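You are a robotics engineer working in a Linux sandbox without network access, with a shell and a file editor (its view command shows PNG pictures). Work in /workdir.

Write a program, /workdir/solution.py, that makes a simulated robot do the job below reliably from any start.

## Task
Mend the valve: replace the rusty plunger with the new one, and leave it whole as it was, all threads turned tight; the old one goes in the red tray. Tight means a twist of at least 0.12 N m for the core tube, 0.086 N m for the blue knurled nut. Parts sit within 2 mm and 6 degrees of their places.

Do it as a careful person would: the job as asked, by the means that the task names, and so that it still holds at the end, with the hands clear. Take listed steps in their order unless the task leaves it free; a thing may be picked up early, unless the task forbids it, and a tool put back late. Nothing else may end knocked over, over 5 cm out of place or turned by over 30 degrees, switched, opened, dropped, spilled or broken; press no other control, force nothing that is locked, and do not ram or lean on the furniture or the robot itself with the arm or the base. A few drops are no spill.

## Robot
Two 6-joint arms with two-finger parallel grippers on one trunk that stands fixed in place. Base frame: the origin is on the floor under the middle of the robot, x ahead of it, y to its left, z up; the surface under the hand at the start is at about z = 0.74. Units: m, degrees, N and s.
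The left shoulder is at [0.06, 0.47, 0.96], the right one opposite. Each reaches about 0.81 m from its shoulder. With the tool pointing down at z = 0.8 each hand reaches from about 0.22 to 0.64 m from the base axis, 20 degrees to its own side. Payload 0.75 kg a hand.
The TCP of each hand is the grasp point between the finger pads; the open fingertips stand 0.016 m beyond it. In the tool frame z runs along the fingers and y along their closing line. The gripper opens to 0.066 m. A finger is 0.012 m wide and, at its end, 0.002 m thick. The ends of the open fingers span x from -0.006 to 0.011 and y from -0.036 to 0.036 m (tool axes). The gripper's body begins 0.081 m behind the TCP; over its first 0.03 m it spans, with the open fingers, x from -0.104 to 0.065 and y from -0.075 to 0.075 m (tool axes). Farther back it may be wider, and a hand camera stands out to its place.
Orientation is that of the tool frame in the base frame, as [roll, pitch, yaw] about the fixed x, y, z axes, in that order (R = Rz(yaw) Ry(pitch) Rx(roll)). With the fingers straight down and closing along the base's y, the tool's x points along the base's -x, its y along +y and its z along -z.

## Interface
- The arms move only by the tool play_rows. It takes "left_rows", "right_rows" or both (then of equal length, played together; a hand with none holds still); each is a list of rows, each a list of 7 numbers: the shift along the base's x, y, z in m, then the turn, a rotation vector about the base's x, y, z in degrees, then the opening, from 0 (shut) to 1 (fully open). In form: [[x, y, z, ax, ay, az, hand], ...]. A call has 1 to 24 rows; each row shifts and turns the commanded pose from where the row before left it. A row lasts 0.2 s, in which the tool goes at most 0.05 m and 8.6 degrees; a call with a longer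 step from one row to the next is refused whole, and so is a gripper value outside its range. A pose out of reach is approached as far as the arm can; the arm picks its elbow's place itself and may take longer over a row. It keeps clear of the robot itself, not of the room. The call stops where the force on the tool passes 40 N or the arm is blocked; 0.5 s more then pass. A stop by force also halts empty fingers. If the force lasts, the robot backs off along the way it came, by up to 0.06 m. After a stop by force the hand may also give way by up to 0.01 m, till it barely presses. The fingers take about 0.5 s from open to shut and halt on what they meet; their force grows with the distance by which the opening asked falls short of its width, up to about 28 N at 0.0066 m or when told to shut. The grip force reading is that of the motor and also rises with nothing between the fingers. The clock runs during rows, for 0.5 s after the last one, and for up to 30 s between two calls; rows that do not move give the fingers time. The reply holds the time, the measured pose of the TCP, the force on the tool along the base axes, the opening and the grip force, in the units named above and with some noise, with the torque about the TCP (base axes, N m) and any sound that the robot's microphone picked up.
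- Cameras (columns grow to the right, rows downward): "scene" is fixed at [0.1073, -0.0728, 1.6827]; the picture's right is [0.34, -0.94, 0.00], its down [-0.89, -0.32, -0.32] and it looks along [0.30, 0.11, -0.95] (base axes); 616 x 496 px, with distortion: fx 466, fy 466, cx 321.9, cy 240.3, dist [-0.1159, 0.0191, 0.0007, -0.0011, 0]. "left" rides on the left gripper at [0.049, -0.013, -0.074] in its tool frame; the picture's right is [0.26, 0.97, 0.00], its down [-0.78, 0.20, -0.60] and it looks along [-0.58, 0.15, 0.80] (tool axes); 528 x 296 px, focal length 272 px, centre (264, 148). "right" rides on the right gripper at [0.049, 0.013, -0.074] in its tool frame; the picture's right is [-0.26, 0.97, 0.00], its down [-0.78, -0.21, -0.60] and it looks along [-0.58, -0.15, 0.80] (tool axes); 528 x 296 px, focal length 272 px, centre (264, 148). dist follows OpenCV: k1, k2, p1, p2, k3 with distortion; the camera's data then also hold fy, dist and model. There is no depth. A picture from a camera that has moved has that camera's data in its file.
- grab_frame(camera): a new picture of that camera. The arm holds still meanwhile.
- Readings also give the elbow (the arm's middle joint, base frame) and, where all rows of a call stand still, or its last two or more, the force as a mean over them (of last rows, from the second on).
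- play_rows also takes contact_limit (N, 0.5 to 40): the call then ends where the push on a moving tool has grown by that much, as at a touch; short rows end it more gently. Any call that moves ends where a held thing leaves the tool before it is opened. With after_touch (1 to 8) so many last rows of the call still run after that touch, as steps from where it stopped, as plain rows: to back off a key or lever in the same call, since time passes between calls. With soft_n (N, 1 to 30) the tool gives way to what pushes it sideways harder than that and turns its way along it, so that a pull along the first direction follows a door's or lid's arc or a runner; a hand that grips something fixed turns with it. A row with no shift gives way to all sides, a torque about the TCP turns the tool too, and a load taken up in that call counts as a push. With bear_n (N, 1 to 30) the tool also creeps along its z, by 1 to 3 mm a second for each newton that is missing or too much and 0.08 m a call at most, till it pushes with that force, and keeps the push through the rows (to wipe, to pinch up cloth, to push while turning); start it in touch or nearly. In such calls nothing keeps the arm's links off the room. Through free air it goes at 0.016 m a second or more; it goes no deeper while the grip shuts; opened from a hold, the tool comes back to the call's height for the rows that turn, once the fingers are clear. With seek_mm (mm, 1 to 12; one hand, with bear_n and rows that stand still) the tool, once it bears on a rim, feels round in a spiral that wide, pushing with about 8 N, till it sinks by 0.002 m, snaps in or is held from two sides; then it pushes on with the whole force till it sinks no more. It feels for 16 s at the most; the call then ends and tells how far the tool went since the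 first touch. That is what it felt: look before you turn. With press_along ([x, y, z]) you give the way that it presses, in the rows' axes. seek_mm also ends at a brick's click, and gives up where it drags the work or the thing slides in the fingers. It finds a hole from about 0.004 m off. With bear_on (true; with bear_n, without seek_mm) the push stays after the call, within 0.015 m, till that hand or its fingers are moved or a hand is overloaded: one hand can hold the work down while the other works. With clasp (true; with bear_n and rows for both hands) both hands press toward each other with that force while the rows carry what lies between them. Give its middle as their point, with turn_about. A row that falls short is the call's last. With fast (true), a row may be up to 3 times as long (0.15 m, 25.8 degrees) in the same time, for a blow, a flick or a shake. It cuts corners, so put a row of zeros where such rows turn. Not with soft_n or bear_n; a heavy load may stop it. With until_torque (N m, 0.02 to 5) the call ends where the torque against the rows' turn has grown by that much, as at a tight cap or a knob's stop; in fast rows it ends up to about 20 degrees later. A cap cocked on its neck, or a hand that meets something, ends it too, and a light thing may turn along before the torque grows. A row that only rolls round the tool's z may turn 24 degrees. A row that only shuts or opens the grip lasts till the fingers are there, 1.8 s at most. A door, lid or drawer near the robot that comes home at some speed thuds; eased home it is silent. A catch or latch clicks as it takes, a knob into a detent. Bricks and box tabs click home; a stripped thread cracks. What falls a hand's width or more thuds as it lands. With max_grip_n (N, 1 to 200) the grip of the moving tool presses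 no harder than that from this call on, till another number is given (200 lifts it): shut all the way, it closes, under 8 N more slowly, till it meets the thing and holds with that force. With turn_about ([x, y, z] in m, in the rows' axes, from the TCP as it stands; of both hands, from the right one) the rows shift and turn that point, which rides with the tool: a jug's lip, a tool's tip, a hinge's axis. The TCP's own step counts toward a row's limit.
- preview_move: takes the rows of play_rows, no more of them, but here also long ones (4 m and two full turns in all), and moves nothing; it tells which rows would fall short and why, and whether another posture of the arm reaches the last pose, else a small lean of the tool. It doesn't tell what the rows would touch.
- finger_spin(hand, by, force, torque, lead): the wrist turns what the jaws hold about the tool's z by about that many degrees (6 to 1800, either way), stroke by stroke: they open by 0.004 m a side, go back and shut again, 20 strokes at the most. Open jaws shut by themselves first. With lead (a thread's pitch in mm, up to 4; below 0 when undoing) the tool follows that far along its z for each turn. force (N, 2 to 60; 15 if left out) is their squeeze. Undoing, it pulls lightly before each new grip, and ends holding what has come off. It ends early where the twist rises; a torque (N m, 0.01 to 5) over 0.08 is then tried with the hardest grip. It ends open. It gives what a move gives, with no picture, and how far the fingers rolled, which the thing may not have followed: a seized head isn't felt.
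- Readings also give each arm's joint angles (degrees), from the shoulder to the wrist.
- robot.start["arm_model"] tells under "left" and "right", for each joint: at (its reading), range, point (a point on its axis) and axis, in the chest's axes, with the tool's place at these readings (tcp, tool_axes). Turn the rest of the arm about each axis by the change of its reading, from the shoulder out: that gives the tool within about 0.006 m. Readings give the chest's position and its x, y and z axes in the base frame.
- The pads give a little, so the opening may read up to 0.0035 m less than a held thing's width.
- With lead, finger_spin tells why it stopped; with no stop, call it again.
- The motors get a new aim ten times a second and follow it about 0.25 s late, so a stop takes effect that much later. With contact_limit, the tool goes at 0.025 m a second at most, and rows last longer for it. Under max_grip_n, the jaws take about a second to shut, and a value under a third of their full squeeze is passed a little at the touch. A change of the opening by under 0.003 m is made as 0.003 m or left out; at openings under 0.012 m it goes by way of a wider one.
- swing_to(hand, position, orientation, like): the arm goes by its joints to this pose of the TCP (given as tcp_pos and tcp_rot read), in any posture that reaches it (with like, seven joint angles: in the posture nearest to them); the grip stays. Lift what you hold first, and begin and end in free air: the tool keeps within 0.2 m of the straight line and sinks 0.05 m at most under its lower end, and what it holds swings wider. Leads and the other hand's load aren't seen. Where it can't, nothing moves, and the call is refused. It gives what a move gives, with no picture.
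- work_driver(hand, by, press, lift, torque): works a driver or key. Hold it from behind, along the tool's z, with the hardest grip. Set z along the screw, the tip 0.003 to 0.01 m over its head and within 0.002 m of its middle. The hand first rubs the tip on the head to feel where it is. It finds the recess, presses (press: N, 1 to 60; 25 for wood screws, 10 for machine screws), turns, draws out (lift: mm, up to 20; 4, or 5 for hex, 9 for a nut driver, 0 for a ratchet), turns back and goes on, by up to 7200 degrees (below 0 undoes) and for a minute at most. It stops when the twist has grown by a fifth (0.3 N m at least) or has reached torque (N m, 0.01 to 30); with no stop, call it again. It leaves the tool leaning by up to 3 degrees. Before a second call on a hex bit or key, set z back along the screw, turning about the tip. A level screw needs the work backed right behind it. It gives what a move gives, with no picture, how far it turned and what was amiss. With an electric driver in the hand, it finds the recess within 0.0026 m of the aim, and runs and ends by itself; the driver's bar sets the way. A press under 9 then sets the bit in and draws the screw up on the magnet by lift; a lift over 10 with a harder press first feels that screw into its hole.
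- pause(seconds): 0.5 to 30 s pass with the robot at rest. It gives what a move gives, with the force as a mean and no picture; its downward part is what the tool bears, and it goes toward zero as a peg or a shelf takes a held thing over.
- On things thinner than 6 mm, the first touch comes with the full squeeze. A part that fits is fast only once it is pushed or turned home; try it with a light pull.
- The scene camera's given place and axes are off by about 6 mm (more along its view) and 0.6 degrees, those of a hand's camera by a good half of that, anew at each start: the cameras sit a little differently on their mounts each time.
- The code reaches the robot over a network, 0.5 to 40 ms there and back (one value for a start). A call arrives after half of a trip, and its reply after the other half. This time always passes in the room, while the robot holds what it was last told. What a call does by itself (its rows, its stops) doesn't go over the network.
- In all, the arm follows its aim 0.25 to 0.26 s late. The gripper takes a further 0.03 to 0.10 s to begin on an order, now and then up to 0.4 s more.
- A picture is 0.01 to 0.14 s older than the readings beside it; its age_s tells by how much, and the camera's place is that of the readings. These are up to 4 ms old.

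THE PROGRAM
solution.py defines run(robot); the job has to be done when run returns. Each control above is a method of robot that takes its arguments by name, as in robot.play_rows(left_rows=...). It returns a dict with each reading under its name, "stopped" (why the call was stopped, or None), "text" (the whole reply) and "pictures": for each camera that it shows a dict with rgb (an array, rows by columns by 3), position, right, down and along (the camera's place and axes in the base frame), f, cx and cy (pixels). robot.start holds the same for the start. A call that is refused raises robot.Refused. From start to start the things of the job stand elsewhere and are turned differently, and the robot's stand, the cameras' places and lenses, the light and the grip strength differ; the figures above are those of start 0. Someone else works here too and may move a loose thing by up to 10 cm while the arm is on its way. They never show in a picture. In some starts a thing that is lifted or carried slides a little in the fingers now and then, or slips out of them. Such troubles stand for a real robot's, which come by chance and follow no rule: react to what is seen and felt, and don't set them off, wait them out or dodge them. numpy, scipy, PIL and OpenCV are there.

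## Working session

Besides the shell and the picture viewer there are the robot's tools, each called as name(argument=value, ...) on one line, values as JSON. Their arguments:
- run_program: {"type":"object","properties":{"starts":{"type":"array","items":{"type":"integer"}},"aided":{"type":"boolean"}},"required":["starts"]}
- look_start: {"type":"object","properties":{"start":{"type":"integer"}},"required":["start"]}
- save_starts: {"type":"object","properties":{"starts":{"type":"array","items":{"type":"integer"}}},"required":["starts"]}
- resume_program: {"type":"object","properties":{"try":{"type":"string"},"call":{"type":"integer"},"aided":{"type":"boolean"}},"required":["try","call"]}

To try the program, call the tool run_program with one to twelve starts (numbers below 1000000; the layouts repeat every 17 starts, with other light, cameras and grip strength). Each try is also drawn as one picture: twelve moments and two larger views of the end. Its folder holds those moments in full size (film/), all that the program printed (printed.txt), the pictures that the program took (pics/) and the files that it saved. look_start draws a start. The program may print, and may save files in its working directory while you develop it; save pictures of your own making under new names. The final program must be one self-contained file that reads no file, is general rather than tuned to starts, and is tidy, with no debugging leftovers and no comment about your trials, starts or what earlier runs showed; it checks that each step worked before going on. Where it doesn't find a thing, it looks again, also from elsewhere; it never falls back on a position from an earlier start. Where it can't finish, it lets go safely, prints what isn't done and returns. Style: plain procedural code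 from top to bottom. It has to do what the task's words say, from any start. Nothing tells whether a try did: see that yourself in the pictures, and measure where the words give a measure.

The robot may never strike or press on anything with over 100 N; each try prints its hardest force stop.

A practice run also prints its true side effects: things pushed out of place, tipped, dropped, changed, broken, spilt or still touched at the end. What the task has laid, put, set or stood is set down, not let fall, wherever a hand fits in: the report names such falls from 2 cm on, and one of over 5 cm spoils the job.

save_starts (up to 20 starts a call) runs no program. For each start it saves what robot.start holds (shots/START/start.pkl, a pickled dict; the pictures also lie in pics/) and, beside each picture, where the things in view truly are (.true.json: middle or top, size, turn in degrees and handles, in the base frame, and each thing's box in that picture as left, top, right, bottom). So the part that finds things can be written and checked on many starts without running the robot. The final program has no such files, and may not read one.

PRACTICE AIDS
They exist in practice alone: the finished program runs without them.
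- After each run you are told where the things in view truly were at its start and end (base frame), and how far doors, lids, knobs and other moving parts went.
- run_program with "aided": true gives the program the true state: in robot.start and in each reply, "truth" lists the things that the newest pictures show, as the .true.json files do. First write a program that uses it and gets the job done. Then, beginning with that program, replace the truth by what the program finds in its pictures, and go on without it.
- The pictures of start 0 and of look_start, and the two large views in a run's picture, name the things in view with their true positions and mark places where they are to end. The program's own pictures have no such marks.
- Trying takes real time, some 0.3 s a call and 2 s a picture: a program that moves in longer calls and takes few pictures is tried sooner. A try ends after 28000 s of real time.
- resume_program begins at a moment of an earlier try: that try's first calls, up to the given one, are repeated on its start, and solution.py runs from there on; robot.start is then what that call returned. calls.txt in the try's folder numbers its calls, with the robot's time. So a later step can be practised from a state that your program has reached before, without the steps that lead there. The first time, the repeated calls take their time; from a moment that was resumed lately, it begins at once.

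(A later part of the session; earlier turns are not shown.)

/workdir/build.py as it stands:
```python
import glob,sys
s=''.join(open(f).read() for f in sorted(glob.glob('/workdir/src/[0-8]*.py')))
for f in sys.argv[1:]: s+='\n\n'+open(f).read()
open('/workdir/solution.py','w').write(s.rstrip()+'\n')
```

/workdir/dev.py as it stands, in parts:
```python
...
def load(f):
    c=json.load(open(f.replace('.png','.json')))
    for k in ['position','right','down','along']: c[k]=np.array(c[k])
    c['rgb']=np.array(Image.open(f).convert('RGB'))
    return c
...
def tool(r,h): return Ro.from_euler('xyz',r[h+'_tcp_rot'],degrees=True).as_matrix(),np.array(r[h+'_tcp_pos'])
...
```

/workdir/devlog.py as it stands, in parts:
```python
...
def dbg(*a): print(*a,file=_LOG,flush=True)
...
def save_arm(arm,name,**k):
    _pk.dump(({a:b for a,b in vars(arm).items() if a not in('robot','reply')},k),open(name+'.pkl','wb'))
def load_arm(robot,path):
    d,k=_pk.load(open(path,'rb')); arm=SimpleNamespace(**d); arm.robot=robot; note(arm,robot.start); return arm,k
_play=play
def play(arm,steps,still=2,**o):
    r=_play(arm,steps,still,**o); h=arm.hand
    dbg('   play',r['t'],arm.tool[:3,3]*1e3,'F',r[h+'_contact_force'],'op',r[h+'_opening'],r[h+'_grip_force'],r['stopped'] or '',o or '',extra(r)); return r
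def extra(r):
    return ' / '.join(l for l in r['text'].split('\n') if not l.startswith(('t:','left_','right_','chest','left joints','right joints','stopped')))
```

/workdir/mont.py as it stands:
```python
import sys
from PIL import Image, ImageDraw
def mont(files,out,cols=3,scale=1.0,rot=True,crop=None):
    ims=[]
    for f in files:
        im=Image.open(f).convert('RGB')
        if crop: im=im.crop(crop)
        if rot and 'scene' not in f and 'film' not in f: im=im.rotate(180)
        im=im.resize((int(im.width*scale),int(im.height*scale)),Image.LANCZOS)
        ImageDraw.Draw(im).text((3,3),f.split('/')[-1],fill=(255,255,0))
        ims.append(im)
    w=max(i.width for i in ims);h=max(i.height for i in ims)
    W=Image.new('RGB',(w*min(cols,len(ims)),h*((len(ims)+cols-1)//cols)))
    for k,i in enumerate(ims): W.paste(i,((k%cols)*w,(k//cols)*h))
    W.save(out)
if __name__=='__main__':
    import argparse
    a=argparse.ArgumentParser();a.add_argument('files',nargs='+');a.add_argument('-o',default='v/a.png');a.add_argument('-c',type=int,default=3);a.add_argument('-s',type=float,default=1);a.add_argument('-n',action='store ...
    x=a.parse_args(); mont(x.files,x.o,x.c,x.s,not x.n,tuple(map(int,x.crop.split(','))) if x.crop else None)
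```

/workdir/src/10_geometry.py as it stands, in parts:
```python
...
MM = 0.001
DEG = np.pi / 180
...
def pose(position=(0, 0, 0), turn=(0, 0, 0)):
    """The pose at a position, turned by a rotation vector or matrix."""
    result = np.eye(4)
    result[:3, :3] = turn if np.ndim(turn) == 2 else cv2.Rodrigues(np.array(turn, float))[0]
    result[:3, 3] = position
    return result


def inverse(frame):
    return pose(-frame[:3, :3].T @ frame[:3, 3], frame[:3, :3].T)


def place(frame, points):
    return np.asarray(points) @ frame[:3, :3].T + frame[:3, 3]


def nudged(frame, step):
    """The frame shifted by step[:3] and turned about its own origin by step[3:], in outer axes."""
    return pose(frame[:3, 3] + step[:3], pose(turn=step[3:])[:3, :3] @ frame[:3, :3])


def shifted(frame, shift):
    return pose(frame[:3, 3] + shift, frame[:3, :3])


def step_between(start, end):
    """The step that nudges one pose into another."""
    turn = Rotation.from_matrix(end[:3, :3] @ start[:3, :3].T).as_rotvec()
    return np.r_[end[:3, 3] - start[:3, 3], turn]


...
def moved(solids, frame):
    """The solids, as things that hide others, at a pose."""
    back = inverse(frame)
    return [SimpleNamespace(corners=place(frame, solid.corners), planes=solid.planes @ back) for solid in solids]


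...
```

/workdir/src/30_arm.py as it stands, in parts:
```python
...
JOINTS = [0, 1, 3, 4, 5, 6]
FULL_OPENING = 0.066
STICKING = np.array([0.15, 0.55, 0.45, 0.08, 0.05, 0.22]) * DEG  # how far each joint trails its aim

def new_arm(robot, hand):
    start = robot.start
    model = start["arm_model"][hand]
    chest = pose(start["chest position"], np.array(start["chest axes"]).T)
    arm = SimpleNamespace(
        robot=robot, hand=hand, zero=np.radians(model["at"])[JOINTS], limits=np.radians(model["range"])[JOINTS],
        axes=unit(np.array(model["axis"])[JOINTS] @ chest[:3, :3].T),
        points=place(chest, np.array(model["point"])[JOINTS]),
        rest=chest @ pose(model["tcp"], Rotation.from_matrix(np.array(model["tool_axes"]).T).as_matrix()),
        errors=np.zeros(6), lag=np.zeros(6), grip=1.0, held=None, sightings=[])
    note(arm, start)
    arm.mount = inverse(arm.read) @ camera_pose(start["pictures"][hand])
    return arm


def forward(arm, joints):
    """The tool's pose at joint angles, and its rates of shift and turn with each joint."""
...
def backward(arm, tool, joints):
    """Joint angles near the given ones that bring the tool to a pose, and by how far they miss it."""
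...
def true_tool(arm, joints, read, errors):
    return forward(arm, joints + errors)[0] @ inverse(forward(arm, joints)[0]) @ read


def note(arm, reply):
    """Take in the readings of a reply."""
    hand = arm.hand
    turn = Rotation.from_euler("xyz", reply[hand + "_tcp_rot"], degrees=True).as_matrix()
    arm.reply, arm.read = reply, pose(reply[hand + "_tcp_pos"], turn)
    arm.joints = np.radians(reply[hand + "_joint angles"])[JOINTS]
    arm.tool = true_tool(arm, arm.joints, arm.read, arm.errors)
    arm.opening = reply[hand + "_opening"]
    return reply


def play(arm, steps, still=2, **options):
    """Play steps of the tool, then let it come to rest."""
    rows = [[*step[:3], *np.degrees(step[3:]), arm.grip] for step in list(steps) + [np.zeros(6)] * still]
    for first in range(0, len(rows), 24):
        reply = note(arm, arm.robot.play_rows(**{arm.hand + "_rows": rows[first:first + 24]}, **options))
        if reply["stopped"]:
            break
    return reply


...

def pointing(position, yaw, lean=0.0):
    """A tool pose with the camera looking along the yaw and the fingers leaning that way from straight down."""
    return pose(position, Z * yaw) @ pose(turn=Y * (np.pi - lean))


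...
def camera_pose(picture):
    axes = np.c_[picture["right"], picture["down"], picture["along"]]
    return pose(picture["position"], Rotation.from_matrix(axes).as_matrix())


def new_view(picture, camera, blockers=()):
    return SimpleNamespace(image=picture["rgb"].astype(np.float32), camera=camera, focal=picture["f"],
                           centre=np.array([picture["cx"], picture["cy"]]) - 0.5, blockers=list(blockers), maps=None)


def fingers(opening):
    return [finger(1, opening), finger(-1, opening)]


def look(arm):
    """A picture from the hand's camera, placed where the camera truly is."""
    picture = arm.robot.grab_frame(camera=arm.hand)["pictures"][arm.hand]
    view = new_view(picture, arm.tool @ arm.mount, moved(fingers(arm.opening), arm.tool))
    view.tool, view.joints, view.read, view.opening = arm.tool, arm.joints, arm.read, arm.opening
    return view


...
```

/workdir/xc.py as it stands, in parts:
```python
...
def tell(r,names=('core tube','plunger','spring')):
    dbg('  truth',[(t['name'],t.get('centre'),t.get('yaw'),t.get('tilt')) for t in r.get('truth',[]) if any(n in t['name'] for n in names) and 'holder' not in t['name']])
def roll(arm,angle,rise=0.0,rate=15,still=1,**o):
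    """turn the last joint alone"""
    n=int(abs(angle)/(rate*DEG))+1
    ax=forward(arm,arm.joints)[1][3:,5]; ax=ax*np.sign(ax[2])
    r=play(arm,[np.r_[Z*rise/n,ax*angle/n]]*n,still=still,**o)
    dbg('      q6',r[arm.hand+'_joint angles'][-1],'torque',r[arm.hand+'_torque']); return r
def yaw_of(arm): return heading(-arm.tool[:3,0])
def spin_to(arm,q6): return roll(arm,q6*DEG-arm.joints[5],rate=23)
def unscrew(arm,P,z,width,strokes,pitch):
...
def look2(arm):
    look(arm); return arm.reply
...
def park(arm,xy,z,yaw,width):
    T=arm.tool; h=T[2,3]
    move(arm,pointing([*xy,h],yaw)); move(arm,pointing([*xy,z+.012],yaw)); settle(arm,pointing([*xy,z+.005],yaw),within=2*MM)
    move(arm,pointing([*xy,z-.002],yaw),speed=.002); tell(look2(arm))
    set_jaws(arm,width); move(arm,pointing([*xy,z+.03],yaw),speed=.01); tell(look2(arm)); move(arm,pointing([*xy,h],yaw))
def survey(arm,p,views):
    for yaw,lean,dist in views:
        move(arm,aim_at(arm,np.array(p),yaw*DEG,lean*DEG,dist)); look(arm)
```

```bash
cd /workdir; cat > t5.py <<'E'
from dv import *
L,start=pickle.load(open(f'runs/014_start1/sys.pkl','rb'))
for hand in ('left','right'):
    arm=new_arm(SimpleNamespace(start=start),hand); D=[l for l in L if l['hand']==hand]; p=D[0]['q']
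    for l in D[:16]:
        print((l['q']/DEG).round(0),'dir',np.sign(l['q']-p).astype(int),'lag',(l['aim']-l['q'])/DEG,'tau',(forward(arm,l['q'])[1][:3].T@l['w'][:3])[:3], l['w'][3:]); p=l['q']
E
python3 t5.py
```

```text
[ 47.  -3. 117.  -0.  66. -59.] dir [0 0 0 0 0 0] lag [ 0.24 -0.24 -0.06  0.04 -0.42 -0.07] tau [0.02 0.13 0.13] [ 0.   -0.05  0.08]
[ 49.  16. 100.  31.  63. -95.] dir [ 1  1 -1  1 -1 -1] lag [ 0.21 -0.31 -0.89  0.63 -0.17  0.  ] tau [0.07 0.36 2.18] [-0.45 -0.25  0.  ]
[ 51.  16.  89.  -0.  79. -72.] dir [ 1 -1 -1 -1  1  1] lag [-0.86 -1.04 -1.94  0.29 -0.37  1.55] tau [0.9  2.69 4.69] [-0.23 -0.87 -0.73]
[ 52. -19. 133. -22.  57.  68.] dir [ 1 -1  1 -1 -1  1] lag [-0.23 -0.26 -0.61 -0.1  -0.15 -0.18] tau [ 0.22 -0.24 -1.51] [ 0.01  0.05 -0.04]
[ 39.  -0. 110.  -0.  71.  61.] dir [-1  1 -1  1  1 -1] lag [-0.32  0.13 -1.37  0.24 -0.   -0.18] tau [0.08 0.08 1.29] [ 0.   -0.09 -0.01]
[ 31.   6.  99.   4.  66. -18.] dir [-1  1 -1  1 -1 -1] lag [-0.25 -0.11 -1.41  0.16  0.18 -0.31] tau [0.07 0.82 1.94] [ 0.02 -0.06  0.06]
[ 46.  -5. 116.   0.  70. -24.] dir [ 1 -1  1 -1  1 -1] lag [ 0.1  -0.69 -0.43 -0.22 -0.17 -0.31] tau [-0.18 -0.01 -1.32] [-0.07 -0.04  0.07]
[ 63.  -1. 109. -13.  55.  38.] dir [ 1  1 -1 -1 -1  1] lag [ 0.01 -0.11 -1.28 -0.33 -0.01  0.25] tau [-0.59  0.2   1.52] [ 0.    0.04 -0.03]
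[42. 19. 93. -0. 69. 99.] dir [-1  1 -1  1  1  1] lag [-0.29  0.21 -1.77  0.24  0.41  0.16] tau [0.13 0.74 1.57] [-0.04 -0.06 -0.04]
[ 47.  -9. 130. -18.  54.  72.] dir [ 1 -1  1 -1 -1 -1] lag [ 0.12 -0.4  -0.82 -0.26  0.2  -0.43] tau [ 0.06 -0.49 -1.94] [0.02 0.08 0.11]
[ 32.   9. 103.  -0.  69.  33.] dir [-1  1 -1  1  1 -1] lag [-0.32  0.27 -2.12  0.31  0.83 -0.27] tau [0.02 0.17 1.22] [-0.01 -0.06  0.04]
[ 44.  -1. 121.  -1.  62. -42.] dir [ 1 -1  1 -1 -1 -1] lag [-0.35 -0.73 -0.76  0.19  0.39 -1.08] tau [ 0.01  0.29 -1.27] [0.   0.06 0.08]
[41. 17. 80.  0. 83. 54.] dir [-1  1 -1  1  1  1] lag [-0.38  0.45 -2.42 -0.02  0.97  0.41] tau [0.19 0.18 1.71] [-0.04 -0.09 -0.06]
[ 27.   2. 107.  31.  66. -85.] dir [-1 -1  1  1 -1 -1] lag [-0.21 -0.01 -1.52  0.1   0.58  0.32] tau [ 0.2  -0.29 -0.81] [0.03 0.01 0.02]
[ 47.   8. 103.  -0.  70. -74.] dir [ 1  1 -1 -1  1  1] lag [-0.09  0.61 -2.29  0.2   0.49 -0.18] tau [-0.39  0.24  1.45] [-0.03  0.   -0.07]
[ 58.  -4. 116. -13.  49.  33.] dir [ 1 -1  1 -1 -1  1] lag [ 0.16 -0.48 -1.5  -0.38  0.57  0.26] tau [ 0.1  -0.2  -1.64] [ 0.11  0.04 -0.01]
[39. 18. 87.  0. 76.  1.] dir [0 0 0 0 0 0] lag [ 0.31 -0.59 -0.72 -0.12  0.01 -0.52] tau [-0.23  0.55  1.82] [ 0.02 -0.06 -0.03]
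[45. 18. 87. -2. 75. 51.] dir [ 1 -1  1 -1 -1  1] lag [ 0.34 -1.41 -0.5  -0.16 -0.39  0.35] tau [-0.11  0.99  1.16] [0.06 0.02 0.05]
[ 36.  -5. 109.  -0.  77.  99.] dir [-1 -1  1  1  1  1] lag [-0.42 -1.32  0.01  0.11  0.08  0.23] tau [-0.03  0.18 -1.27] [-0.04 -0.02  0.06]
[38. 20. 80.  2. 83. 46.] dir [ 1  1 -1  1  1 -1] lag [ 0.25 -0.13 -1.43  0.02  0.47 -0.13] tau [0.34 0.33 1.67] [ 0.06 -0.06 -0.08]
[51. 16. 92.  0. 74. 57.] dir [ 1 -1  1 -1 -1  1] lag [ 0.01 -1.69 -0.07 -0.01 -0.26 -0.02] tau [-0.4  -0.31 -1.79] [0.   0.05 0.05]
[49. 18. 88.  0. 89.  1.] dir [-1  1 -1  1  1 -1] lag [-0.24 -0.58 -0.7  -0.05  0.12 -0.57] tau [-0.04  0.53  2.11] [ 0.04 -0.03 -0.04]
[44. 27. 80.  0. 74. 29.] dir [-1  1 -1 -1 -1  1] lag [-0.12 -0.6  -0.74 -0.01 -0.14  0.56] tau [-0.    0.07  1.41] [0.03 0.09 0.03]
[ 36. -15. 123.  19.  60. -57.] dir [-1 -1  1  1 -1 -1] lag [-0.1  -1.02 -0.4  -0.1   0.15  0.22] tau [-0.1  -0.37 -1.72] [ 0.01 -0.05 -0.07]
[48.  9. 99.  0. 73. 49.] dir [ 1  1 -1 -1  1  1] lag [ 0.4  -0.43 -1.06 -0.02  0.29  0.61] tau [-0.06  0.15  1.33] [ 0.   -0.06  0.04]
[ 48.  24.  81.   3.  76. -99.] dir [-1  1 -1  1  1 -1] lag [-0.02 -0.08 -1.41 -0.07  0.38 -0.23] tau [0.48 0.51 1.6 ] [ 0.04 -0.09 -0.03]
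[ 36.   7. 103.   0.  71.  19.] dir [-1 -1  1 -1 -1  1] lag [-0.12 -1.41 -0.26 -0.05  0.31  0.53] tau [ 0.11 -0.16 -1.75] [-0.01  0.05  0.06]
[ 51.   9. 104.  -1.  76.  -6.] dir [ 1  1  1 -1  1 -1] lag [ 0.34 -0.31 -0.8   0.09  0.31 -0.03] tau [0.18 0.34 1.62] [ 0.07 -0.07 -0.05]
[ 39.  12.  98.  -0.  71. -60.] dir [-1  1 -1  1 -1 -1] lag [-0.16 -0.36 -0.95  0.2   0.04 -0.05] tau [0.17 0.38 1.79] [-0.02 -0.03 -0.05]
[ 55.  11.  91.  -5.  81. -68.] dir [ 1 -1 -1 -1  1 -1] lag [-0.   -0.81 -1.17 -0.24  0.43 -0.44] tau [-0.32  0.87  1.32] [ 0.02 -0.01 -0.06]
[ 41.   3. 105.  -0.  74.  28.] dir [-1 -1  1  1 -1  1] lag [-0.45 -1.36 -0.02  0.2  -0.19  0.36] tau [-0.09  0.07 -1.52] [-0.03  0.    0.04]
[ 49.  -1. 112. -12.  59.  47.] dir [ 1 -1  1 -1 -1  1] lag [ 0.17 -1.2  -0.24  0.03  0.07  0.13] tau [-0.1  -0.02 -1.54] [-0.02  0.08 -0.01]
```

```bash
cd /workdir; cat runs/012_start1/pics/353_left.json; echo; python3 - <<'E'
import pickle
L,s=pickle.load(open('runs/014_start1/sys.pkl','rb'))
print({k:v for k,v in s['pictures']['left'].items() if k!='rgb'}); print(s['arm_model']['left']); print([k for k in s])
E
cat shots/12/pics/*scene.true.json | head -c 1500
```

```text
{"position": [0.4034, 0.3226, 0.8917], "right": [0.484, 0.875, -0.0096], "down": [0.7129, -0.3879, 0.5841], "along": [0.5075, -0.2896, -0.8116], "f": 271.7, "cx": 264.0, "cy": 148.0, "age_s": 0.082}
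{'position': array([0.2703, 0.3336, 1.1283]), 'right': array([-0.2529,  0.9674,  0.0118]), 'down': array([0.7862, 0.1983, 0.5853]), 'along': array([ 0.5639,  0.1573, -0.8107]), 'f': 271.7, 'cx': 264.0, 'cy': 148.0, 'age_s': 0.075}
{'at': [25.46, -13.27, 0.0, 105.47, 0.03, 88.87, 25.28], 'range': [[-175.0, 175.0], [-104.0, 70.0], [0.0, 0.0], [2.0, 178.0], [-175.0, 175.0], [-105.0, 126.0], [-175.0, 175.0]], 'point': [[0.06, 0.47, -0.048], [0.06, 0.47, 0.0], [0.06, 0.47, 0.0], [0.0502, 0.4747, 0.3057], [0.2306, 0.3888, 0.298], [0.3208, 0.3458, 0.2941], [0.319, 0.3466, 0.1894]], 'axis': [[0.0, 0.0, -1.0], [0.4299, 0.9029, 0.0], [0.0, 0.0, 0.0], [0.4299, 0.9029, 0.0], [-0.9022, 0.4295, 0.0384], [0.4298, 0.9029, -0.0005], [0.0171, -0.0076, 0.9998]], 'slides': [False, False, False, False, False, False, False], 'tcp': [0.3175, 0.3474, 0.0944], 'tool_axes': [[-0.9999, 0.0022, 0.0164], [0.0023, 1.0, 0.0076], [-0.0163, 0.0076, -0.9998]]}
['stopped', 'text', 't', 'left_tcp_pos', 'left_tcp_rot', 'left_contact_force', 'left_torque', 'left_opening', 'left_grip_force', 'left_joint angles', 'left_elbow', 'right_tcp_pos', 'right_tcp_rot', 'right_contact_force', 'right_torque', 'right_opening', 'right_grip_force', 'right_joint angles', 'right_elbow', 'chest position', 'chest axes', 'pictures', 'arm_model']
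{"time_s": 0.0, "things": [{"name": "new plunger", "centre": [0.358, 0.293, 0.747], "size": [0.014, 0.014, 0.046], "yaw": -89.0, "tilt": 90, "foot_top_z": [0.739, 0.755], "box": [320, 368, 353, 380]}, {"name": "black coil", "centre": [0.425, 0.251, 0.834], "size": [0.047, 0.038, 0.039], "yaw": -90.0, "tilt": 0, "foot_top_z": [0.814, 0.853], "box": [276, 285, 308, 326]}, {"name": "core tube", "centre": [0.425, 0.255, 0.83], "size": [0.036, 0.042, 0.067], "yaw": -90.0, "tilt": 0, "foot_top_z": [0.796, 0.863], "box": [281, 286, 308, 331]}, {"name": "blue knurled nut", "centre": [0.425, 0.255, 0.86], "size": [0.028, 0.028, 0.013], "yaw": -90.0, "tilt": 0, "foot_top_z": [0.853, 0.866], "box": [282, 280, 303, 298]}, {"name": "reject tray", "top": [0.491, 0.087, 0.744], "size": [0.094, 0.07], "yaw": 96.0}, {"name": "plunger holder", "centre": [0.395, 0.065, 0.75], "size": [0.048, 0.048, 0.02], "yaw": -90.0, "tilt": 0, "foot_top_z": [0.74, 0.76], "box": [315, 266, 345, 290]}, {"name": "red tray", "centre": [0.491, 0.087, 0.752], "size": [0.1, 0.076, 0.024], "yaw": 96.0, "tilt": 0, "foot_top_z": [0.74, 0.764], "box": [247, 256, 297, 300]}, {"name": "red lead", "centre": [0.333, -0.211, 0.745], "corners": [[0.36, -0.319, 0.747], [0.474, -0.151, 0.762], [0.329, -0.152, 0.742], [0.264, -0.25, 0.742]], "top_z": 0.763, "box": [323, 179, 409, 221]}, {"name": "blue lead", "centre": [0.363, -0.223, 0.746], "corners": [[0.309, -0.264, 0.742], [0.474, -0.203, 0.762], [0.474, -0.203, 0.762], [0.
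```

```bash
cd /workdir; python3 - <<'E'
s=open('src/30_arm.py').read()
a=s.index('def play(arm'); b=s.index('def pointing(')
new='''def drive(arm, aims, still=1, **options):
    """Take the motors' aim through a list of joint angles, then let the arm come to rest."""
    poses = [forward(arm, joints)[0] for joints in [arm.aim, *aims]]
    steps = [step_between(*pair) for pair in zip(poses, poses[1:])] + [np.zeros(6)] * still
    rows = [[*step[:3], *np.degrees(step[3:]), arm.grip] for step in steps]
    for first in range(0, len(rows), 24):
        reply = note(arm, arm.robot.play_rows(**{arm.hand + "_rows": rows[first:first + 24]}, **options))
        if reply["stopped"]:
            arm.aim = arm.joints + SAG
            return reply
    arm.aim = [arm.aim, *aims][-1]
    return reply


def lag(arm):
    """How far each joint's aim is ahead of it, beyond what the arm's weight asks."""
    return arm.aim - SAG - arm.joints


def led(ahead, change):
    """The lead that gets joints over their friction when they are to move by a change."""
    way = np.sign(change)
    return ahead + way * np.clip(0.85 * STICKING - way * ahead, 0, 3 * abs(change))


def between(start, end, share):
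    return nudged(start, step_between(start, end) * share)


def move(arm, tool, speed=0.03, still=1, **options):
    """Go straight to a true pose of the tool; the speed is the way for each row."""
    step = step_between(arm.tool, tool)
    count = int(max(np.linalg.norm(step[:3]) / speed, np.linalg.norm(step[3:]) / (6 * DEG))) + 1
    joints, ahead, aims = arm.joints + arm.errors, lag(arm), []
    for k in range(1, count + 1):
        before, joints = joints, backward(arm, between(arm.tool, tool, k / count), joints)[0]
        ahead = led(ahead, joints - before)
        aims.append(joints - arm.errors + SAG + ahead)
    return drive(arm, aims, still, **options)


def trim(arm, tool, point):
    """Swing the wrist alone, which hardly sticks, to bring a point of the tool over its place."""
    rates = forward(arm, arm.joints + arm.errors)[1][:, 3:]
    lever = arm.tool[:3, :3] @ point
    sideways = (rates[:3] + np.cross(rates[3:].T, lever).T)[:2]
    miss = np.r_[(place(tool, point) - place(arm.tool, point))[:2], 0]
    change = np.r_[0, 0, 0, np.linalg.lstsq(np.r_[sideways, 0.2 * rates[5:]], miss, rcond=0.05)[0]]
    return drive(arm, [arm.aim + change])


def settle(arm, tool, point=np.zeros(3), within=0.5 * MM, height=1.0 * MM, tries=14):
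    """Move to a pose and correct until a point of the tool is at its place."""
    for _ in range(tries):
        miss = place(tool, point) - place(arm.tool, point)
        sideways, turn = np.linalg.norm(miss[:2]), np.linalg.norm(step_between(arm.tool, tool)[3:])
        if abs(miss[2]) > height or sideways > 2.5 * MM or turn > 1.2 * DEG:
            move(arm, tool)
        elif sideways > within:
            trim(arm, tool, point)
        else:
            return True
    return False


def roll(arm, angle, rise=0.0, rate=20 * DEG, **options):
    """Turn the last joint alone, anticlockwise as seen from above, while the tool rises."""
    count = int(abs(angle) / rate) + 1
    risen = backward(arm, shifted(forward(arm, arm.aim)[0], Z * rise), arm.aim)[0] - arm.aim
    return drive(arm, [arm.aim + (risen + np.eye(6)[5] * angle) * k / count for k in range(1, count + 1)], **options)


def set_jaws(arm, width, **options):
    """Open or shut the jaws. On letting go, the motors' aim falls back to where the arm stands."""
    letting_go = arm.grip == 0 and width > 0 and arm.opening > 3 * MM
    arm.grip = float(np.clip(width / FULL_OPENING, 0, 1))
    reply = drive(arm, [], 2, **options)
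    if letting_go:
        arm.aim = arm.joints + SAG
    return reply


'''
s=s[:a]+new+s[b:]
s=s.replace("STICKING = np.array([0.15, 0.55, 0.45, 0.08, 0.05, 0.22]) * DEG  # how far each joint trails its aim",
"STICKING = np.array([0.33, 0.62, 0.55, 0.12, 0.15, 0.25]) * DEG  # how far friction lets each joint trail its aim\nSAG = np.array([0, -0.9, -0.65, 0, 0, 0]) * DEG  # and how far the arm's weight does")
s=s.replace("errors=np.zeros(6), lag=np.zeros(6), grip=1.0, held=None, sightings=[])\n    note(arm, start)\n    arm.mount = inverse(arm.read) @ camera_pose(start[\"pictures\"][hand])",
"errors=np.zeros(6), grip=1.0, held=None, sightings=[])\n    note(arm, start)\n    arm.aim = arm.joints + SAG\n    arm.mount = arm.given_mount = inverse(arm.read) @ camera_pose(start[\"pictures\"][hand])")
s=s.replace('''    arm.joints = np.radians(reply[hand + "_joint angles"])[JOINTS]
    arm.tool''','''    arm.joints = backward(arm, arm.read, np.radians(reply[hand + "_joint angles"])[JOINTS])[0]
    arm.tool''')
s=s.replace('''    view = new_view(picture, arm.tool @ arm.mount, moved(fingers(arm.opening), arm.tool))
''','''    arm.read = camera_pose(picture) @ inverse(arm.given_mount)
    arm.joints = backward(arm, arm.read, arm.joints)[0]
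    arm.tool = true_tool(arm, arm.joints, arm.read, arm.errors)
    view = new_view(picture, arm.tool @ arm.mount, moved(fingers(arm.opening), arm.tool))
''')
open('src/30_arm.py','w').write(s)
s=open('devlog.py').read()
a=s.index('_play=play'); b=s.index('def extra')
s=s[:a]+'''_drive=drive
def drive(arm,aims,still=1,**o):
    r=_drive(arm,aims,still,**o); h=arm.hand
    dbg('   drive',r['t'],arm.tool[:3,3]*1e3,'lag',(lag(arm)/DEG),'F',r[h+'_contact_force'],'Tz',r[h+'_torque'][2],'op',r[h+'_opening'],r[h+'_grip_force'],r['stopped'] or '',o or '',extra(r)); return r
'''+s[b:]
s=s.replace("arm.robot=robot; note(arm,robot.start); return arm,k","arm.robot=robot; note(arm,robot.start)\n    if not hasattr(arm,'aim'): arm.aim=arm.joints+SAG+arm.lag; arm.given_mount=inverse(arm.read)@camera_pose(robot.start['pictures'][arm.hand])\n    return arm,k")
open('devlog.py','w').write(s)
s=open('xc.py').read()
a=s.index('def roll('); b=s.index('def yaw_of')
s=s[:a]+s[b:]
s=s.replace("roll(arm,q6*DEG-arm.joints[5],rate=23)","roll(arm,q6*DEG-arm.joints[5])")
open('xc.py','w').write(s)
E
cat > x4.py <<'E'
def grab(arm,p,yaw,width,**o):
    T=pointing(p,yaw)@pose([-.0036,0,0])
    move(arm,shifted(T,Z*0.05)); set_jaws(arm,width); settle(arm,shifted(T,Z*.03),within=.001,height=.003); look(arm)
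    move(arm,shifted(T,Z*.004),speed=.01); settle(arm,T,within=.0005); look(arm)
    set_jaws(arm,0,**o); tell(look2(arm)); return T
def run(robot):
    arm,k=load_arm(robot,'/workdir/runs/012_start1/a.pkl'); V=k['V']; P=V[:3,3]
    move(arm,shifted(arm.tool,Z*.1))
    T=grab(arm,P+[0,0,.101],-45*DEG,.035,max_grip_n=8)
    move(arm,shifted(T,Z*.02),speed=.004); tell(look2(arm))
    move(arm,shifted(T,Z*.06)); tell(look2(arm))
    park(arm,(.28,.19),.74+.023,-45*DEG,.035)
    T=grab(arm,P+[0,0,.083],-45*DEG,.035,max_grip_n=200)
    move(arm,shifted(T,Z*.03),speed=.004); tell(look2(arm))
    move(arm,shifted(T,Z*.07)); tell(look2(arm))
    park(arm,(.449,.016),.744+.041,-45*DEG,.035)
    set_jaws(arm,.066)
    survey(arm,P+[0,0,.06],[(-90,0,.14),(-45,-15,.13),(-45,0,.12)]); tell(arm.reply)
    save_arm(arm,'a',V=V)
E
python3 build.py devlog.py xc.py x4.py
```

```text
(no output)
```

resume_program(try="012_start1", call=310, aided=true)

```text
start 1: the program crashed; ended at 438 s after 50 calls; force stops 0; side effects: worn plunger is still touched; picture: runs/015_start1/film.png
truly, at the start (base frame, m): new plunger middle [0.475, 0.166, 0.763], turned -125.0 degrees; black coil middle [0.375, 0.151, 0.834], turned -90.0 degrees; core tube middle [0.375, 0.155, 0.83], turned -90.0 degrees; blue knurled nut middle [0.375, 0.155, 0.86], turned -90.0 degrees; reject tray top [0.449, 0.016, 0.744], turned -129.0 degrees; plunger holder middle [0.345, -0.035, 0.75], turned -90.0 degrees; red tray middle [0.449, 0.016, 0.752], turned -129.0 degrees; red lead middle [0.283, -0.311, 0.745]; blue lead middle [0.313, -0.323, 0.746]
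truly, at the end (base frame, m): new plunger middle [0.475, 0.166, 0.763], turned -125.0 degrees; plunger spring middle [0.279, 0.191, 0.748], turned 27.0 degrees; core tube middle [0.461, 0.292, 0.774], turned -31.0 degrees; blue knurled nut middle [0.293, 0.268, 0.747], turned -150.0 degrees; rusty plunger middle [0.376, 0.156, 0.874], turned 25.0 degrees; reject tray top [0.449, 0.016, 0.744], turned -129.0 degrees; red tray middle [0.449, 0.016, 0.752], turned -129.0 degrees; plunger holder middle [0.345, -0.035, 0.75], turned -90.0 degrees; valve leaflet middle [0.673, 0.138, 0.873], turned -94.0 degrees; blue lead middle [0.313, -0.323, 0.746]; red lead middle [0.283, -0.311, 0.745]; blue plug middle [0.336, -0.373, 0.747], turned -90.0 degrees; red plug middle [0.336, -0.419, 0.747], turned -90.0 degrees
Traceback (most recent call last):
  File "solution.py", line 633, in run
    park(arm,(.449,.016),.744+.041,-45*DEG,.035)
    ~~~~^^^^^^^^^^^^^^^^^^^^^^^^^^^^^^^^^^^^^^^^
  File "solution.py", line 610, in park
    move(arm,pointing([*xy,h],yaw)); move(arm,pointing([*xy,z+.012],yaw)); settle(arm,pointing([*xy,z+.005],yaw),within=2*MM)
    ~~~~^^^^^^^^^^^^^^^^^^^^^^^^^^^
  File "solution.py", line 424, in move
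    return drive(arm, aims, still, **options)
  File "solution.py", line 563, in drive
    r=_drive(arm,aims,still,**o); h=arm.hand
  File "solution.py", line 392, in drive
    reply = note(arm, arm.robot.play_rows(**{arm.hand + "_rows": rows[first:first + 24]}, **options))
                      ~~~~~~~~~~~~~~~~~~~^^^^^^^^^^^^^^^^^^^^^^^^^^^^^^^^^^^^^^^^^^^^^^^^^^^^^^^^^^^
Refused: row 6 steps farther than a row can; nothing moved
```

```bash
cd /workdir; cat runs/015_start1/dev.txt | sed "s/('new plunger[^)]*)//;s/('core tube[^)]*)//" | cut -c1-190; tail -1 runs/015_start1/calls.txt;  python3 mont.py $(ls runs/015_start1/pics/*left.png | tail -n +2) -c 3 -s 1
```

```text
   drive 394.1 [432.03 310.16 907.04] lag [-0.16  0.01 -1.23  0.2   0.76  0.02] F [-0.8, 0.3, -3.8] Tz -0.03 op 0.066 0.1   
   drive 396.0 [375.74 148.64 893.44] lag [-0.37  0.64 -0.9   0.25  0.57 -0.45] F [-4.0, 4.8, -1.1] Tz -0.03 op 0.066 0.0   
   drive 397.1 [376.35 149.43 893.23] lag [-0.33  0.52 -0.75  0.46  0.33 -0.49] F [-4.2, 3.4, 0.4] Tz -0.02 op 0.035 0.2   
   drive 398.0 [375.87 152.6  870.03] lag [-0.49  0.78 -0.16  0.51  0.41 -0.46] F [0.6, -0.5, 1.5] Tz -0.03 op 0.035 0.0   
   drive 398.9 [377.47 153.48 868.65] lag [-0.36  0.63 -0.21  0.38  0.3  -0.26] F [1.4, -0.1, 0.7] Tz 0.0 op 0.035 0.1   
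   drive 399.8 [377.27 152.49 868.36] lag [-0.38  0.63 -0.27  0.37  0.3  -0.38] F [0.1, -2.0, 2.1] Tz -0.07 op 0.035 0.0   
   drive 401.2 [376.68 153.11 844.56] lag [-0.39  0.7   0.14  0.41  0.02 -0.17] F [0.1, -0.8, 2.0] Tz -0.04 op 0.035 0.1   
   drive 402.1 [377.28 151.81 840.7 ] lag [-0.45  0.74 -0.34  0.34  0.13 -0.44] F [-1.6, 1.4, 1.6] Tz -0.01 op 0.035 0.0   
   drive 403.0 [377.38 151.91 840.6 ] lag [-0.43  0.73 -0.35  0.12  0.18 -0.3 ] F [-2.0, 2.7, -0.2] Tz 0.0 op 0.035 0.0   
   drive 403.9 [377.58 152.   840.6 ] lag [-0.41  0.72 -0.32 -0.06  0.21 -0.18] F [-0.6, 1.0, 1.6] Tz -0.01 op 0.035 0.1   
   drive 406.6 [377.68 153.89 839.88] lag [-0.4   0.68 -0.42  0.4   0.04 -0.51] F [-1.1, 0.8, 2.3] Tz -0.01 op 0.0118 10.9  {'max_grip_n': 8} 
  truth [('plunger spring', [0.376, 0.157, 0.829], 27.0, 0), , ('rusty plunger', [0.375, 0.156, 0.805], 25.0, 2)]
   drive 408.6 [377.58 154.18 858.67] lag [-0.14 -0.66 -0.75  0.69  0.29 -0.78] F [-0.4, -0.1, -2.6] Tz -0.05 op 0.0118 10.5   
  truth [('plunger spring', [0.375, 0.157, 0.848], 27.0, 0), , ('rusty plunger', [0.375, 0.155, 0.805], 25.0, 0)]
   drive 409.7 [376.2  153.85 901.18] lag [ 0.05 -0.34 -1.23  0.55  0.5  -0.88] F [0.5, 0.0, -3.2] Tz 0.05 op 0.0118 10.7   
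  truth [('plunger spring', [0.374, 0.157, 0.891], 27.0, 0), , ('rusty plunger', [0.375, 0.155, 0.805], 25.0, 0)]
   drive 411.2 [278.96 189.97 900.61] lag [ 0.19 -0.43  0.26  0.14  0.03 -0.12] F [3.6, -3.4, -0.8] Tz -0.06 op 0.0118 10.6   
   drive 412.9 [278.7  190.4  775.54] lag [-0.4   0.78  0.14  0.49  0.04 -0.75] F [0.1, -0.5, 1.9] Tz -0.02 op 0.0118 10.5   
   drive 413.9 [279.23 189.29 767.42] lag [-0.65  0.69 -0.47  0.76 -0.02 -1.17] F [-2.0, 3.1, 1.6] Tz 0.0 op 0.0118 10.8   
   drive 415.4 [280.86 189.58 760.99] lag [-0.63  0.64 -0.31  0.9  -0.04 -1.21] F [-2.0, 2.4, 2.2] Tz 0.02 op 0.0118 10.5   
  truth [, ('plunger spring', [0.279, 0.191, 0.75], 27.0, 0), , ('rusty plunger', [0.375, 0.155, 0.805], 25.0, 0)]
   drive 416.5 [280.57 189.19 760.89] lag [-0.6   0.62 -0.3   0.57 -0.   -0.81] F [-1.7, 2.9, 1.7] Tz 0.02 op 0.035 0.1   
   drive 418.0 [280.6  189.89 790.1 ] lag [ 0.21 -1.09 -0.29 -0.05  0.35  0.19] F [-0.8, -0.8, -3.6] Tz 0.06 op 0.035 0.0   
  truth [('plunger spring', [0.279, 0.191, 0.748], 27.0, 0)]
   drive 419.6 [280.66 190.55 901.73] lag [ 0.37 -0.82 -0.82 -0.04  0.7   0.29] F [-0.3, 0.4, -3.5] Tz -0.04 op 0.035 0.1   
   drive 421.1 [379.4  153.25 870.52] lag [-0.01 -0.05 -0.38  0.03  0.4  -0.1 ] F [-5.2, 3.3, -0.6] Tz 0.04 op 0.035 0.1   
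   drive 422.0 [379.51 153.15 870.62] lag [ 0.03 -0.06 -0.33 -0.08  0.37 -0.01] F [-4.1, 3.9, -0.3] Tz 0.05 op 0.035 0.0   
   drive 422.9 [379.31 153.38 848.03] lag [ 0.59 -0.27  0.75 -0.28 -0.05  0.41] F [1.8, -0.4, 1.5] Tz -0.06 op 0.035 0.1   
   drive 423.8 [375.59 154.4  846.59] lag [ 0.54 -1.26  0.6  -0.15 -0.03  0.  ] F [5.0, -2.4, -1.8] Tz -0.04 op 0.035 0.1   
   drive 424.7 [375.78 153.01 851.  ] lag [ 0.29 -1.4  -0.04  0.03 -0.24 -0.16] F [1.3, -1.0, -2.7] Tz 0.04 op 0.035 0.0   
   drive 425.6 [378.17 152.08 852.14] lag [ 0.33 -1.28 -0.   -0.02 -0.21  0.01] F [1.7, -2.4, -1.5] Tz -0.03 op 0.035 0.0   
   drive 427.0 [377.09 152.21 823.97] lag [ 0.24  0.18  0.4   0.04 -0.    0.4 ] F [0.6, -0.9, 1.5] Tz -0.06 op 0.035 0.1   
   drive 427.9 [377.1  153.32 820.69] lag [ 0.17  0.25  0.22 -0.16  0.14  0.58] F [-0.5, -0.1, 2.1] Tz -0.03 op 0.035 0.0   
   drive 428.8 [378.69 153.19 821.89] lag [ 0.34 -0.43 -0.32  0.12  0.07  0.08] F [-2.4, 2.7, -0.5] Tz -0.05 op 0.035 0.1   
   drive 429.7 [378.7 152.2 821.8] lag [ 0.45 -0.81  0.36  0.05 -0.12 -0.48] F [2.5, -1.4, -0.5] Tz 0.05 op 0.035 0.1   
   drive 430.6 [378.6 152.4 821.7] lag [ 0.56 -1.07  0.64 -0.16 -0.06 -0.24] F [3.2, -2.7, -1.7] Tz 0.07 op 0.035 0.1   
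   drive 431.6 [377.1  153.11 821.18] lag [ 0.6  -1.24  0.55 -0.22  0.11  0.38] F [3.9, -3.2, -1.1] Tz -0.06 op 0.035 0.1   
   drive 432.5 [377.   153.21 821.28] lag [ 0.64 -1.44  0.24 -0.28  0.02  0.55] F [1.7, -0.6, -1.4] Tz -0.03 op 0.035 0.0   
   drive 433.4 [378.09 152.2  822.99] lag [ 0.6  -1.47  0.21 -0.11 -0.1   0.4 ] F [1.3, -2.3, -1.5] Tz -0.04 op 0.035 0.1   
   drive 434.5 [377.67 151.7  823.59] lag [ 0.43 -1.37  0.16  0.13 -0.06 -0.09] F [2.2, -0.3, 0.9] Tz 0.02 op 0.0127 30.0  {'max_grip_n': 200} 
  truth [, ('rusty plunger', [0.375, 0.155, 0.805], 26.0, 0)]
   drive 436.8 [378.08 152.39 854.92] lag [-0.12 -1.21 -0.43  0.16  0.02 -0.31] F [-0.6, 0.1, -3.8] Tz 0.06 op 0.0127 29.1   
  truth [, ('rusty plunger', [0.376, 0.155, 0.836], 25.0, 1)]
   drive 438.0 [377.89 153.05 892.54] lag [ 0.26 -1.12 -0.85  0.18  0.59 -0.2 ] F [0.7, -0.2, -3.3] Tz -0.05 op 0.0127 30.2   
  truth [, , ('rusty plunger', [0.376, 0.156, 0.874], 25.0, 1)]
359 438.0 s grab_frame
```

View /workdir/v/a.png

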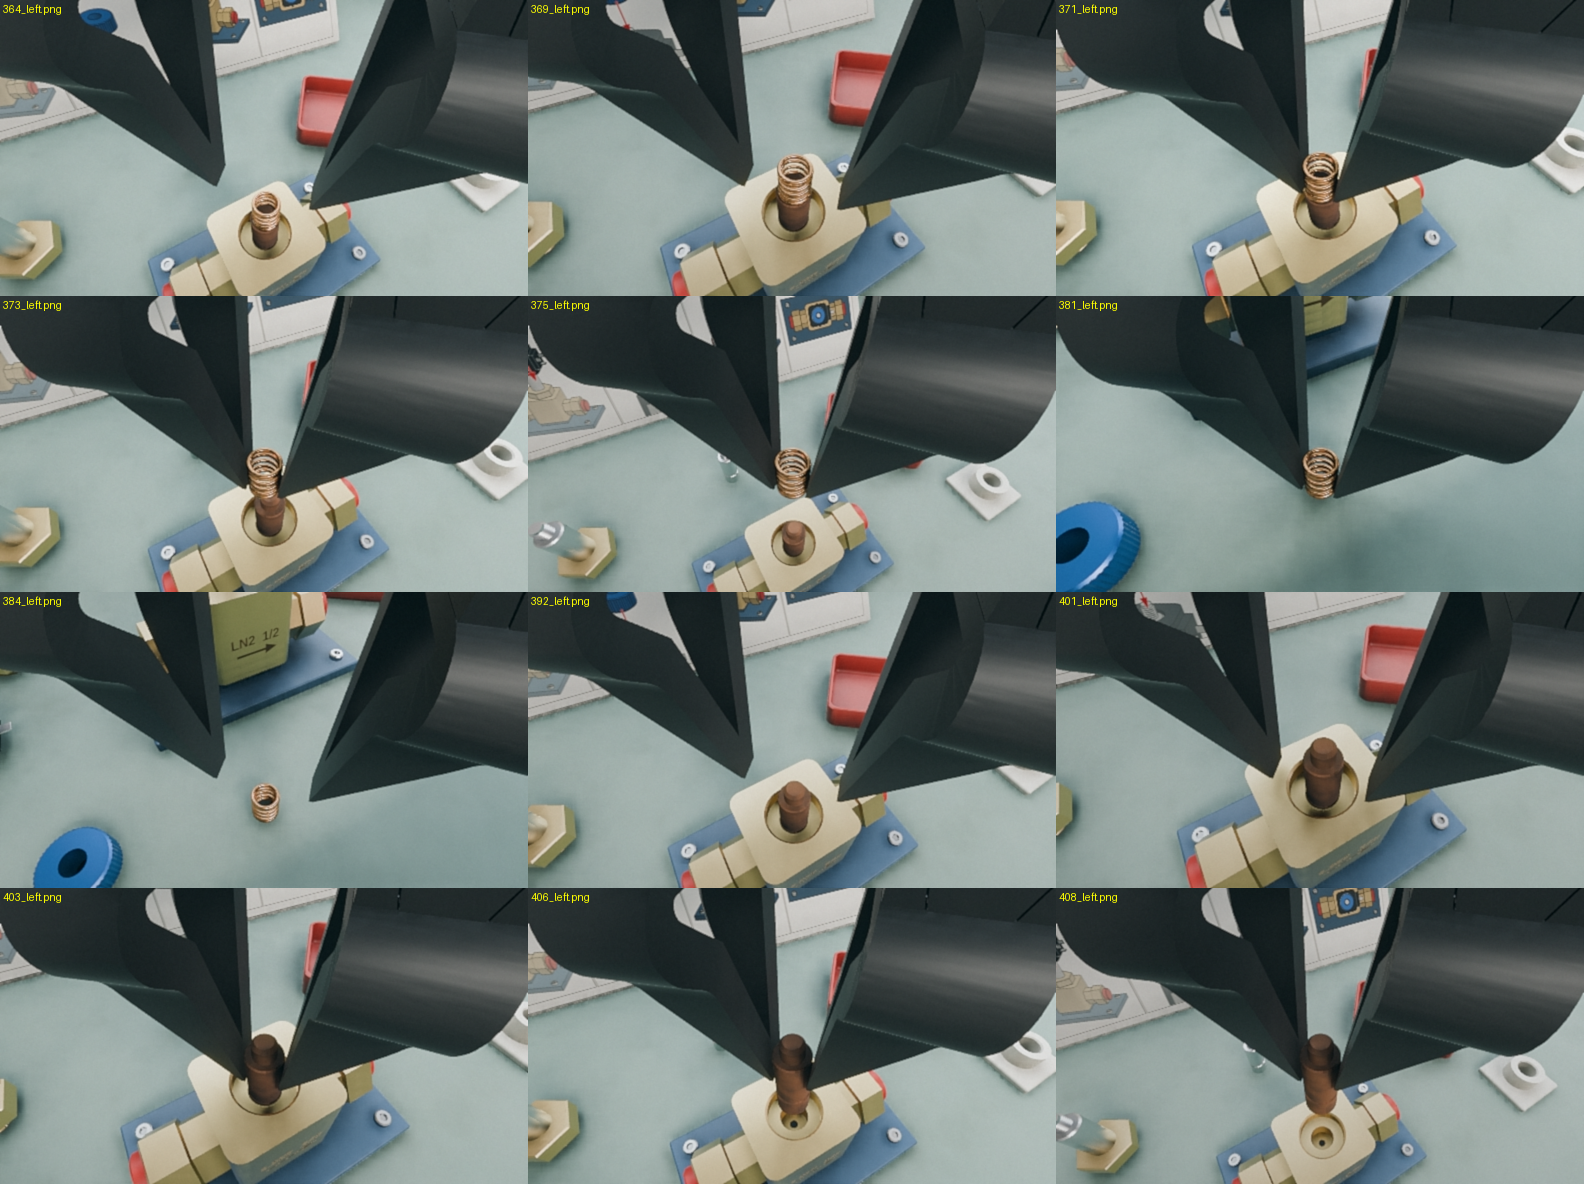

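```bash
cd /workdir; cat > x5.py <<'E'
def run(robot):
    other=new_arm(robot,'right'); move(other,pointing([0.3,-0.3,1.04],0))
    arm=new_arm(robot,'left')
    C=pointing([.375,.155,.97],-45*DEG)
    note(arm,robot.swing_to(hand='left',position=C[:3,3].tolist(),orientation=Rotation.from_matrix(C[:3,:3]).as_euler('xyz',degrees=True).tolist()))
    arm.aim=backward(arm,C,arm.joints)[0]; R=pose(turn=Z*45*DEG)[:3,:3]
    def e(): return R@(arm.read[:3,3]-C[:3,3])*1e3
    for j,st,k in ((3,.1,1),(4,.1,0),(0,.1,1)):
        out=[]; a=0
        for d in [1]*8+[-1]*14+[0]*3+[1]*10:
            a+=d*st; _drive(arm,[arm.aim+np.eye(6)[j]*d*st*DEG],1); out.append(f'{a:.1f}:{e()[k]:.1f}')
        dbg('joint',j,' '.join(out))
    for g in (0,.5,0,.5,0.2,1,0,.5):
        arm.grip=g; _drive(arm,[],2); dbg(g,e(),lag(arm)/DEG)
    for g in (0,.5,0,.5):
        arm.grip=g; _drive(arm,[],2,max_grip_n=8); dbg(g,e(),lag(arm)/DEG)
E
python3 build.py devlog.py xc.py x5.py
```

```text
(no output)
```

run_program(starts=[1], aided=true)

```text
start 1: the program ran to its end; ended at 117 s after 119 calls; force stops 0; side effects: none; picture: runs/016_start1/film.png
truly, at the start (base frame, m): new plunger middle [0.475, 0.166, 0.763], turned -125.0 degrees; black coil middle [0.375, 0.151, 0.834], turned -90.0 degrees; core tube middle [0.375, 0.155, 0.83], turned -90.0 degrees; blue knurled nut middle [0.375, 0.155, 0.86], turned -90.0 degrees; reject tray top [0.449, 0.016, 0.744], turned -129.0 degrees; plunger holder middle [0.345, -0.035, 0.75], turned -90.0 degrees; red tray middle [0.449, 0.016, 0.752], turned -129.0 degrees; red lead middle [0.283, -0.311, 0.745]; blue lead middle [0.313, -0.323, 0.746]
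truly, at the end (base frame, m): black coil middle [0.375, 0.151, 0.834], turned -90.0 degrees; core tube middle [0.375, 0.155, 0.83], turned -90.0 degrees; blue knurled nut middle [0.375, 0.155, 0.86], turned -90.0 degrees; reject tray top [0.449, 0.016, 0.744], turned -129.0 degrees; red tray middle [0.449, 0.016, 0.752], turned -129.0 degrees; plunger holder middle [0.345, -0.035, 0.75], turned -90.0 degrees; blue lead middle [0.313, -0.323, 0.746]; red lead middle [0.283, -0.311, 0.745]; blue plug middle [0.336, -0.373, 0.747], turned -90.0 degrees; red plug middle [0.336, -0.419, 0.747], turned -90.0 degrees; valve leaflet middle [0.673, 0.138, 0.873], turned -94.0 degrees
```

```bash
cd /workdir; cat runs/016_start1/dev.txt
```

```text
   drive 2.7 [ 302.1 -300.2 1041.9] lag [-0.06 -0.51  0.81  0.15 -0.05  0.  ] F [2.6, 2.9, 1.9] Tz -0.07 op 0.066 0.0   
joint 3 0.1:0.6 0.2:-0.2 0.3:-0.2 0.4:-0.2 0.5:-0.3 0.6:-2.3 0.7:-2.3 0.8:-2.3 0.7:-2.3 0.6:-2.3 0.5:-2.3 0.4:-1.3 0.3:-1.3 0.2:-1.3 0.1:-1.3 0.0:-1.3 -0.1:0.7 -0.2:0.7 -0.3:0.7 -0.4:0.7 -0.5:0.6 -0.6:0.7 -0.6:0.7 -0.6:0.7 -0.6:0.8 -0.5:0.8 -0.4:0.8 -0.3:0.8 -0.2:0.8 -0.1:0.8 -0.0:0.8 0.1:0.7 0.2:0.0 0.3:0.1 0.4:-1.1
joint 4 0.1:-2.4 0.2:-2.7 0.3:-2.7 0.4:-2.8 0.5:-5.0 0.6:-4.9 0.7:-4.9 0.8:-4.9 0.7:-4.9 0.6:-4.9 0.5:-4.9 0.4:-5.0 0.3:-4.0 0.2:-4.0 0.1:-3.9 0.0:-2.9 -0.1:-2.8 -0.2:-2.8 -0.3:-1.8 -0.4:-1.8 -0.5:-1.7 -0.6:-1.3 -0.6:-1.2 -0.6:-1.2 -0.6:-1.0 -0.5:-1.0 -0.4:-1.0 -0.3:-0.9 -0.2:-0.9 -0.1:-1.0 -0.0:-1.1 0.1:-3.3 0.2:-3.3 0.3:-3.3 0.4:-3.3
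joint 0 0.1:-1.6 0.2:-1.6 0.3:-1.6 0.4:-2.2 0.5:-2.3 0.6:-3.1 0.7:-3.8 0.8:-5.4 0.7:-5.4 0.6:-5.4 0.5:-5.4 0.4:-4.5 0.3:-4.5 0.2:-4.5 0.1:-4.4 0.0:-3.5 -0.1:-3.0 -0.2:-2.4 -0.3:-2.1 -0.4:-1.5 -0.5:-0.2 -0.6:0.4 -0.6:0.5 -0.6:0.6 -0.6:0.6 -0.5:0.6 -0.4:0.7 -0.3:0.7 -0.2:0.7 -0.1:0.7 -0.0:0.6 0.1:0.6 0.2:-0.1 0.3:-0.6 0.4:-1.7
0 [-3.82 -2.4  -8.9 ] [ 0.18  0.    0.26  0.19 -0.21 -0.08]
0.5 [-4.03 -2.62 -9.1 ] [ 0.15  0.03  0.17  0.19 -0.15 -0.11]
0 [-4.03 -2.62 -9.1 ] [ 0.15  0.03  0.17  0.2  -0.15 -0.01]
0.5 [-4.03 -2.62 -9.1 ] [ 0.15  0.03  0.17  0.2  -0.15 -0.01]
0.2 [-3.96 -2.69 -9.1 ] [ 0.14  0.02  0.19  0.19 -0.16 -0.02]
1 [-4.03 -2.76 -9.1 ] [ 0.13  0.03  0.17  0.19 -0.15 -0.03]
0 [-3.96 -2.83 -9.1 ] [ 0.12  0.02  0.19  0.19 -0.16 -0.04]
0.5 [-3.96 -2.83 -9.1 ] [ 0.12  0.02  0.19  0.19 -0.16 -0.04]
0 [-3.96 -2.97 -9.1 ] [ 0.11  0.02  0.19  0.19 -0.16 -0.06]
0.5 [-3.96 -2.97 -9.2 ] [ 0.11  0.02  0.18  0.19 -0.14 -0.06]
0 [-3.96 -3.11 -9.2 ] [ 0.09  0.02  0.18  0.19 -0.14 -0.07]
0.5 [-3.89 -3.18 -9.2 ] [ 0.08  0.    0.2   0.19 -0.15 -0.08]
```

```bash
cd /workdir; cat > x5.py <<'E'
def run(robot):
    other=new_arm(robot,'right'); move(other,pointing([0.3,-0.3,1.04],0))
    arm=new_arm(robot,'left')
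    C=pointing([.375,.155,.97],-45*DEG)
    note(arm,robot.swing_to(hand='left',position=C[:3,3].tolist(),orientation=Rotation.from_matrix(C[:3,:3]).as_euler('xyz',degrees=True).tolist()))
    arm.aim=backward(arm,C,arm.joints)[0]; R=pose(turn=Z*45*DEG)[:3,:3]; E=np.eye(6)
    def e(): return R@(arm.read[:3,3]-C[:3,3])*1e3
    for mode in (0,1):
      for j,st,k in ((3,.1,1),(4,.1,0)):
        out=[]; a=0
        for d in [1]*8+[-1]*12+[1]*6:
            a+=d*st; A=arm.aim+E[j]*d*st*DEG
            r=_drive(arm,[A+E[5]*3*DEG,A] if mode==0 else [A],1 if mode==0 else 4); out.append(f'{a:.1f}:{e()[k]:.1f}'+(f"({(R@r['left_torque'])[1-k]:.2f},{(R@r['left_contact_force'])[k]:.1f})" if mode else ''))
        dbg('joint',j,' '.join(out))
E
python3 build.py devlog.py xc.py x5.py
```

```text
(no output)
```

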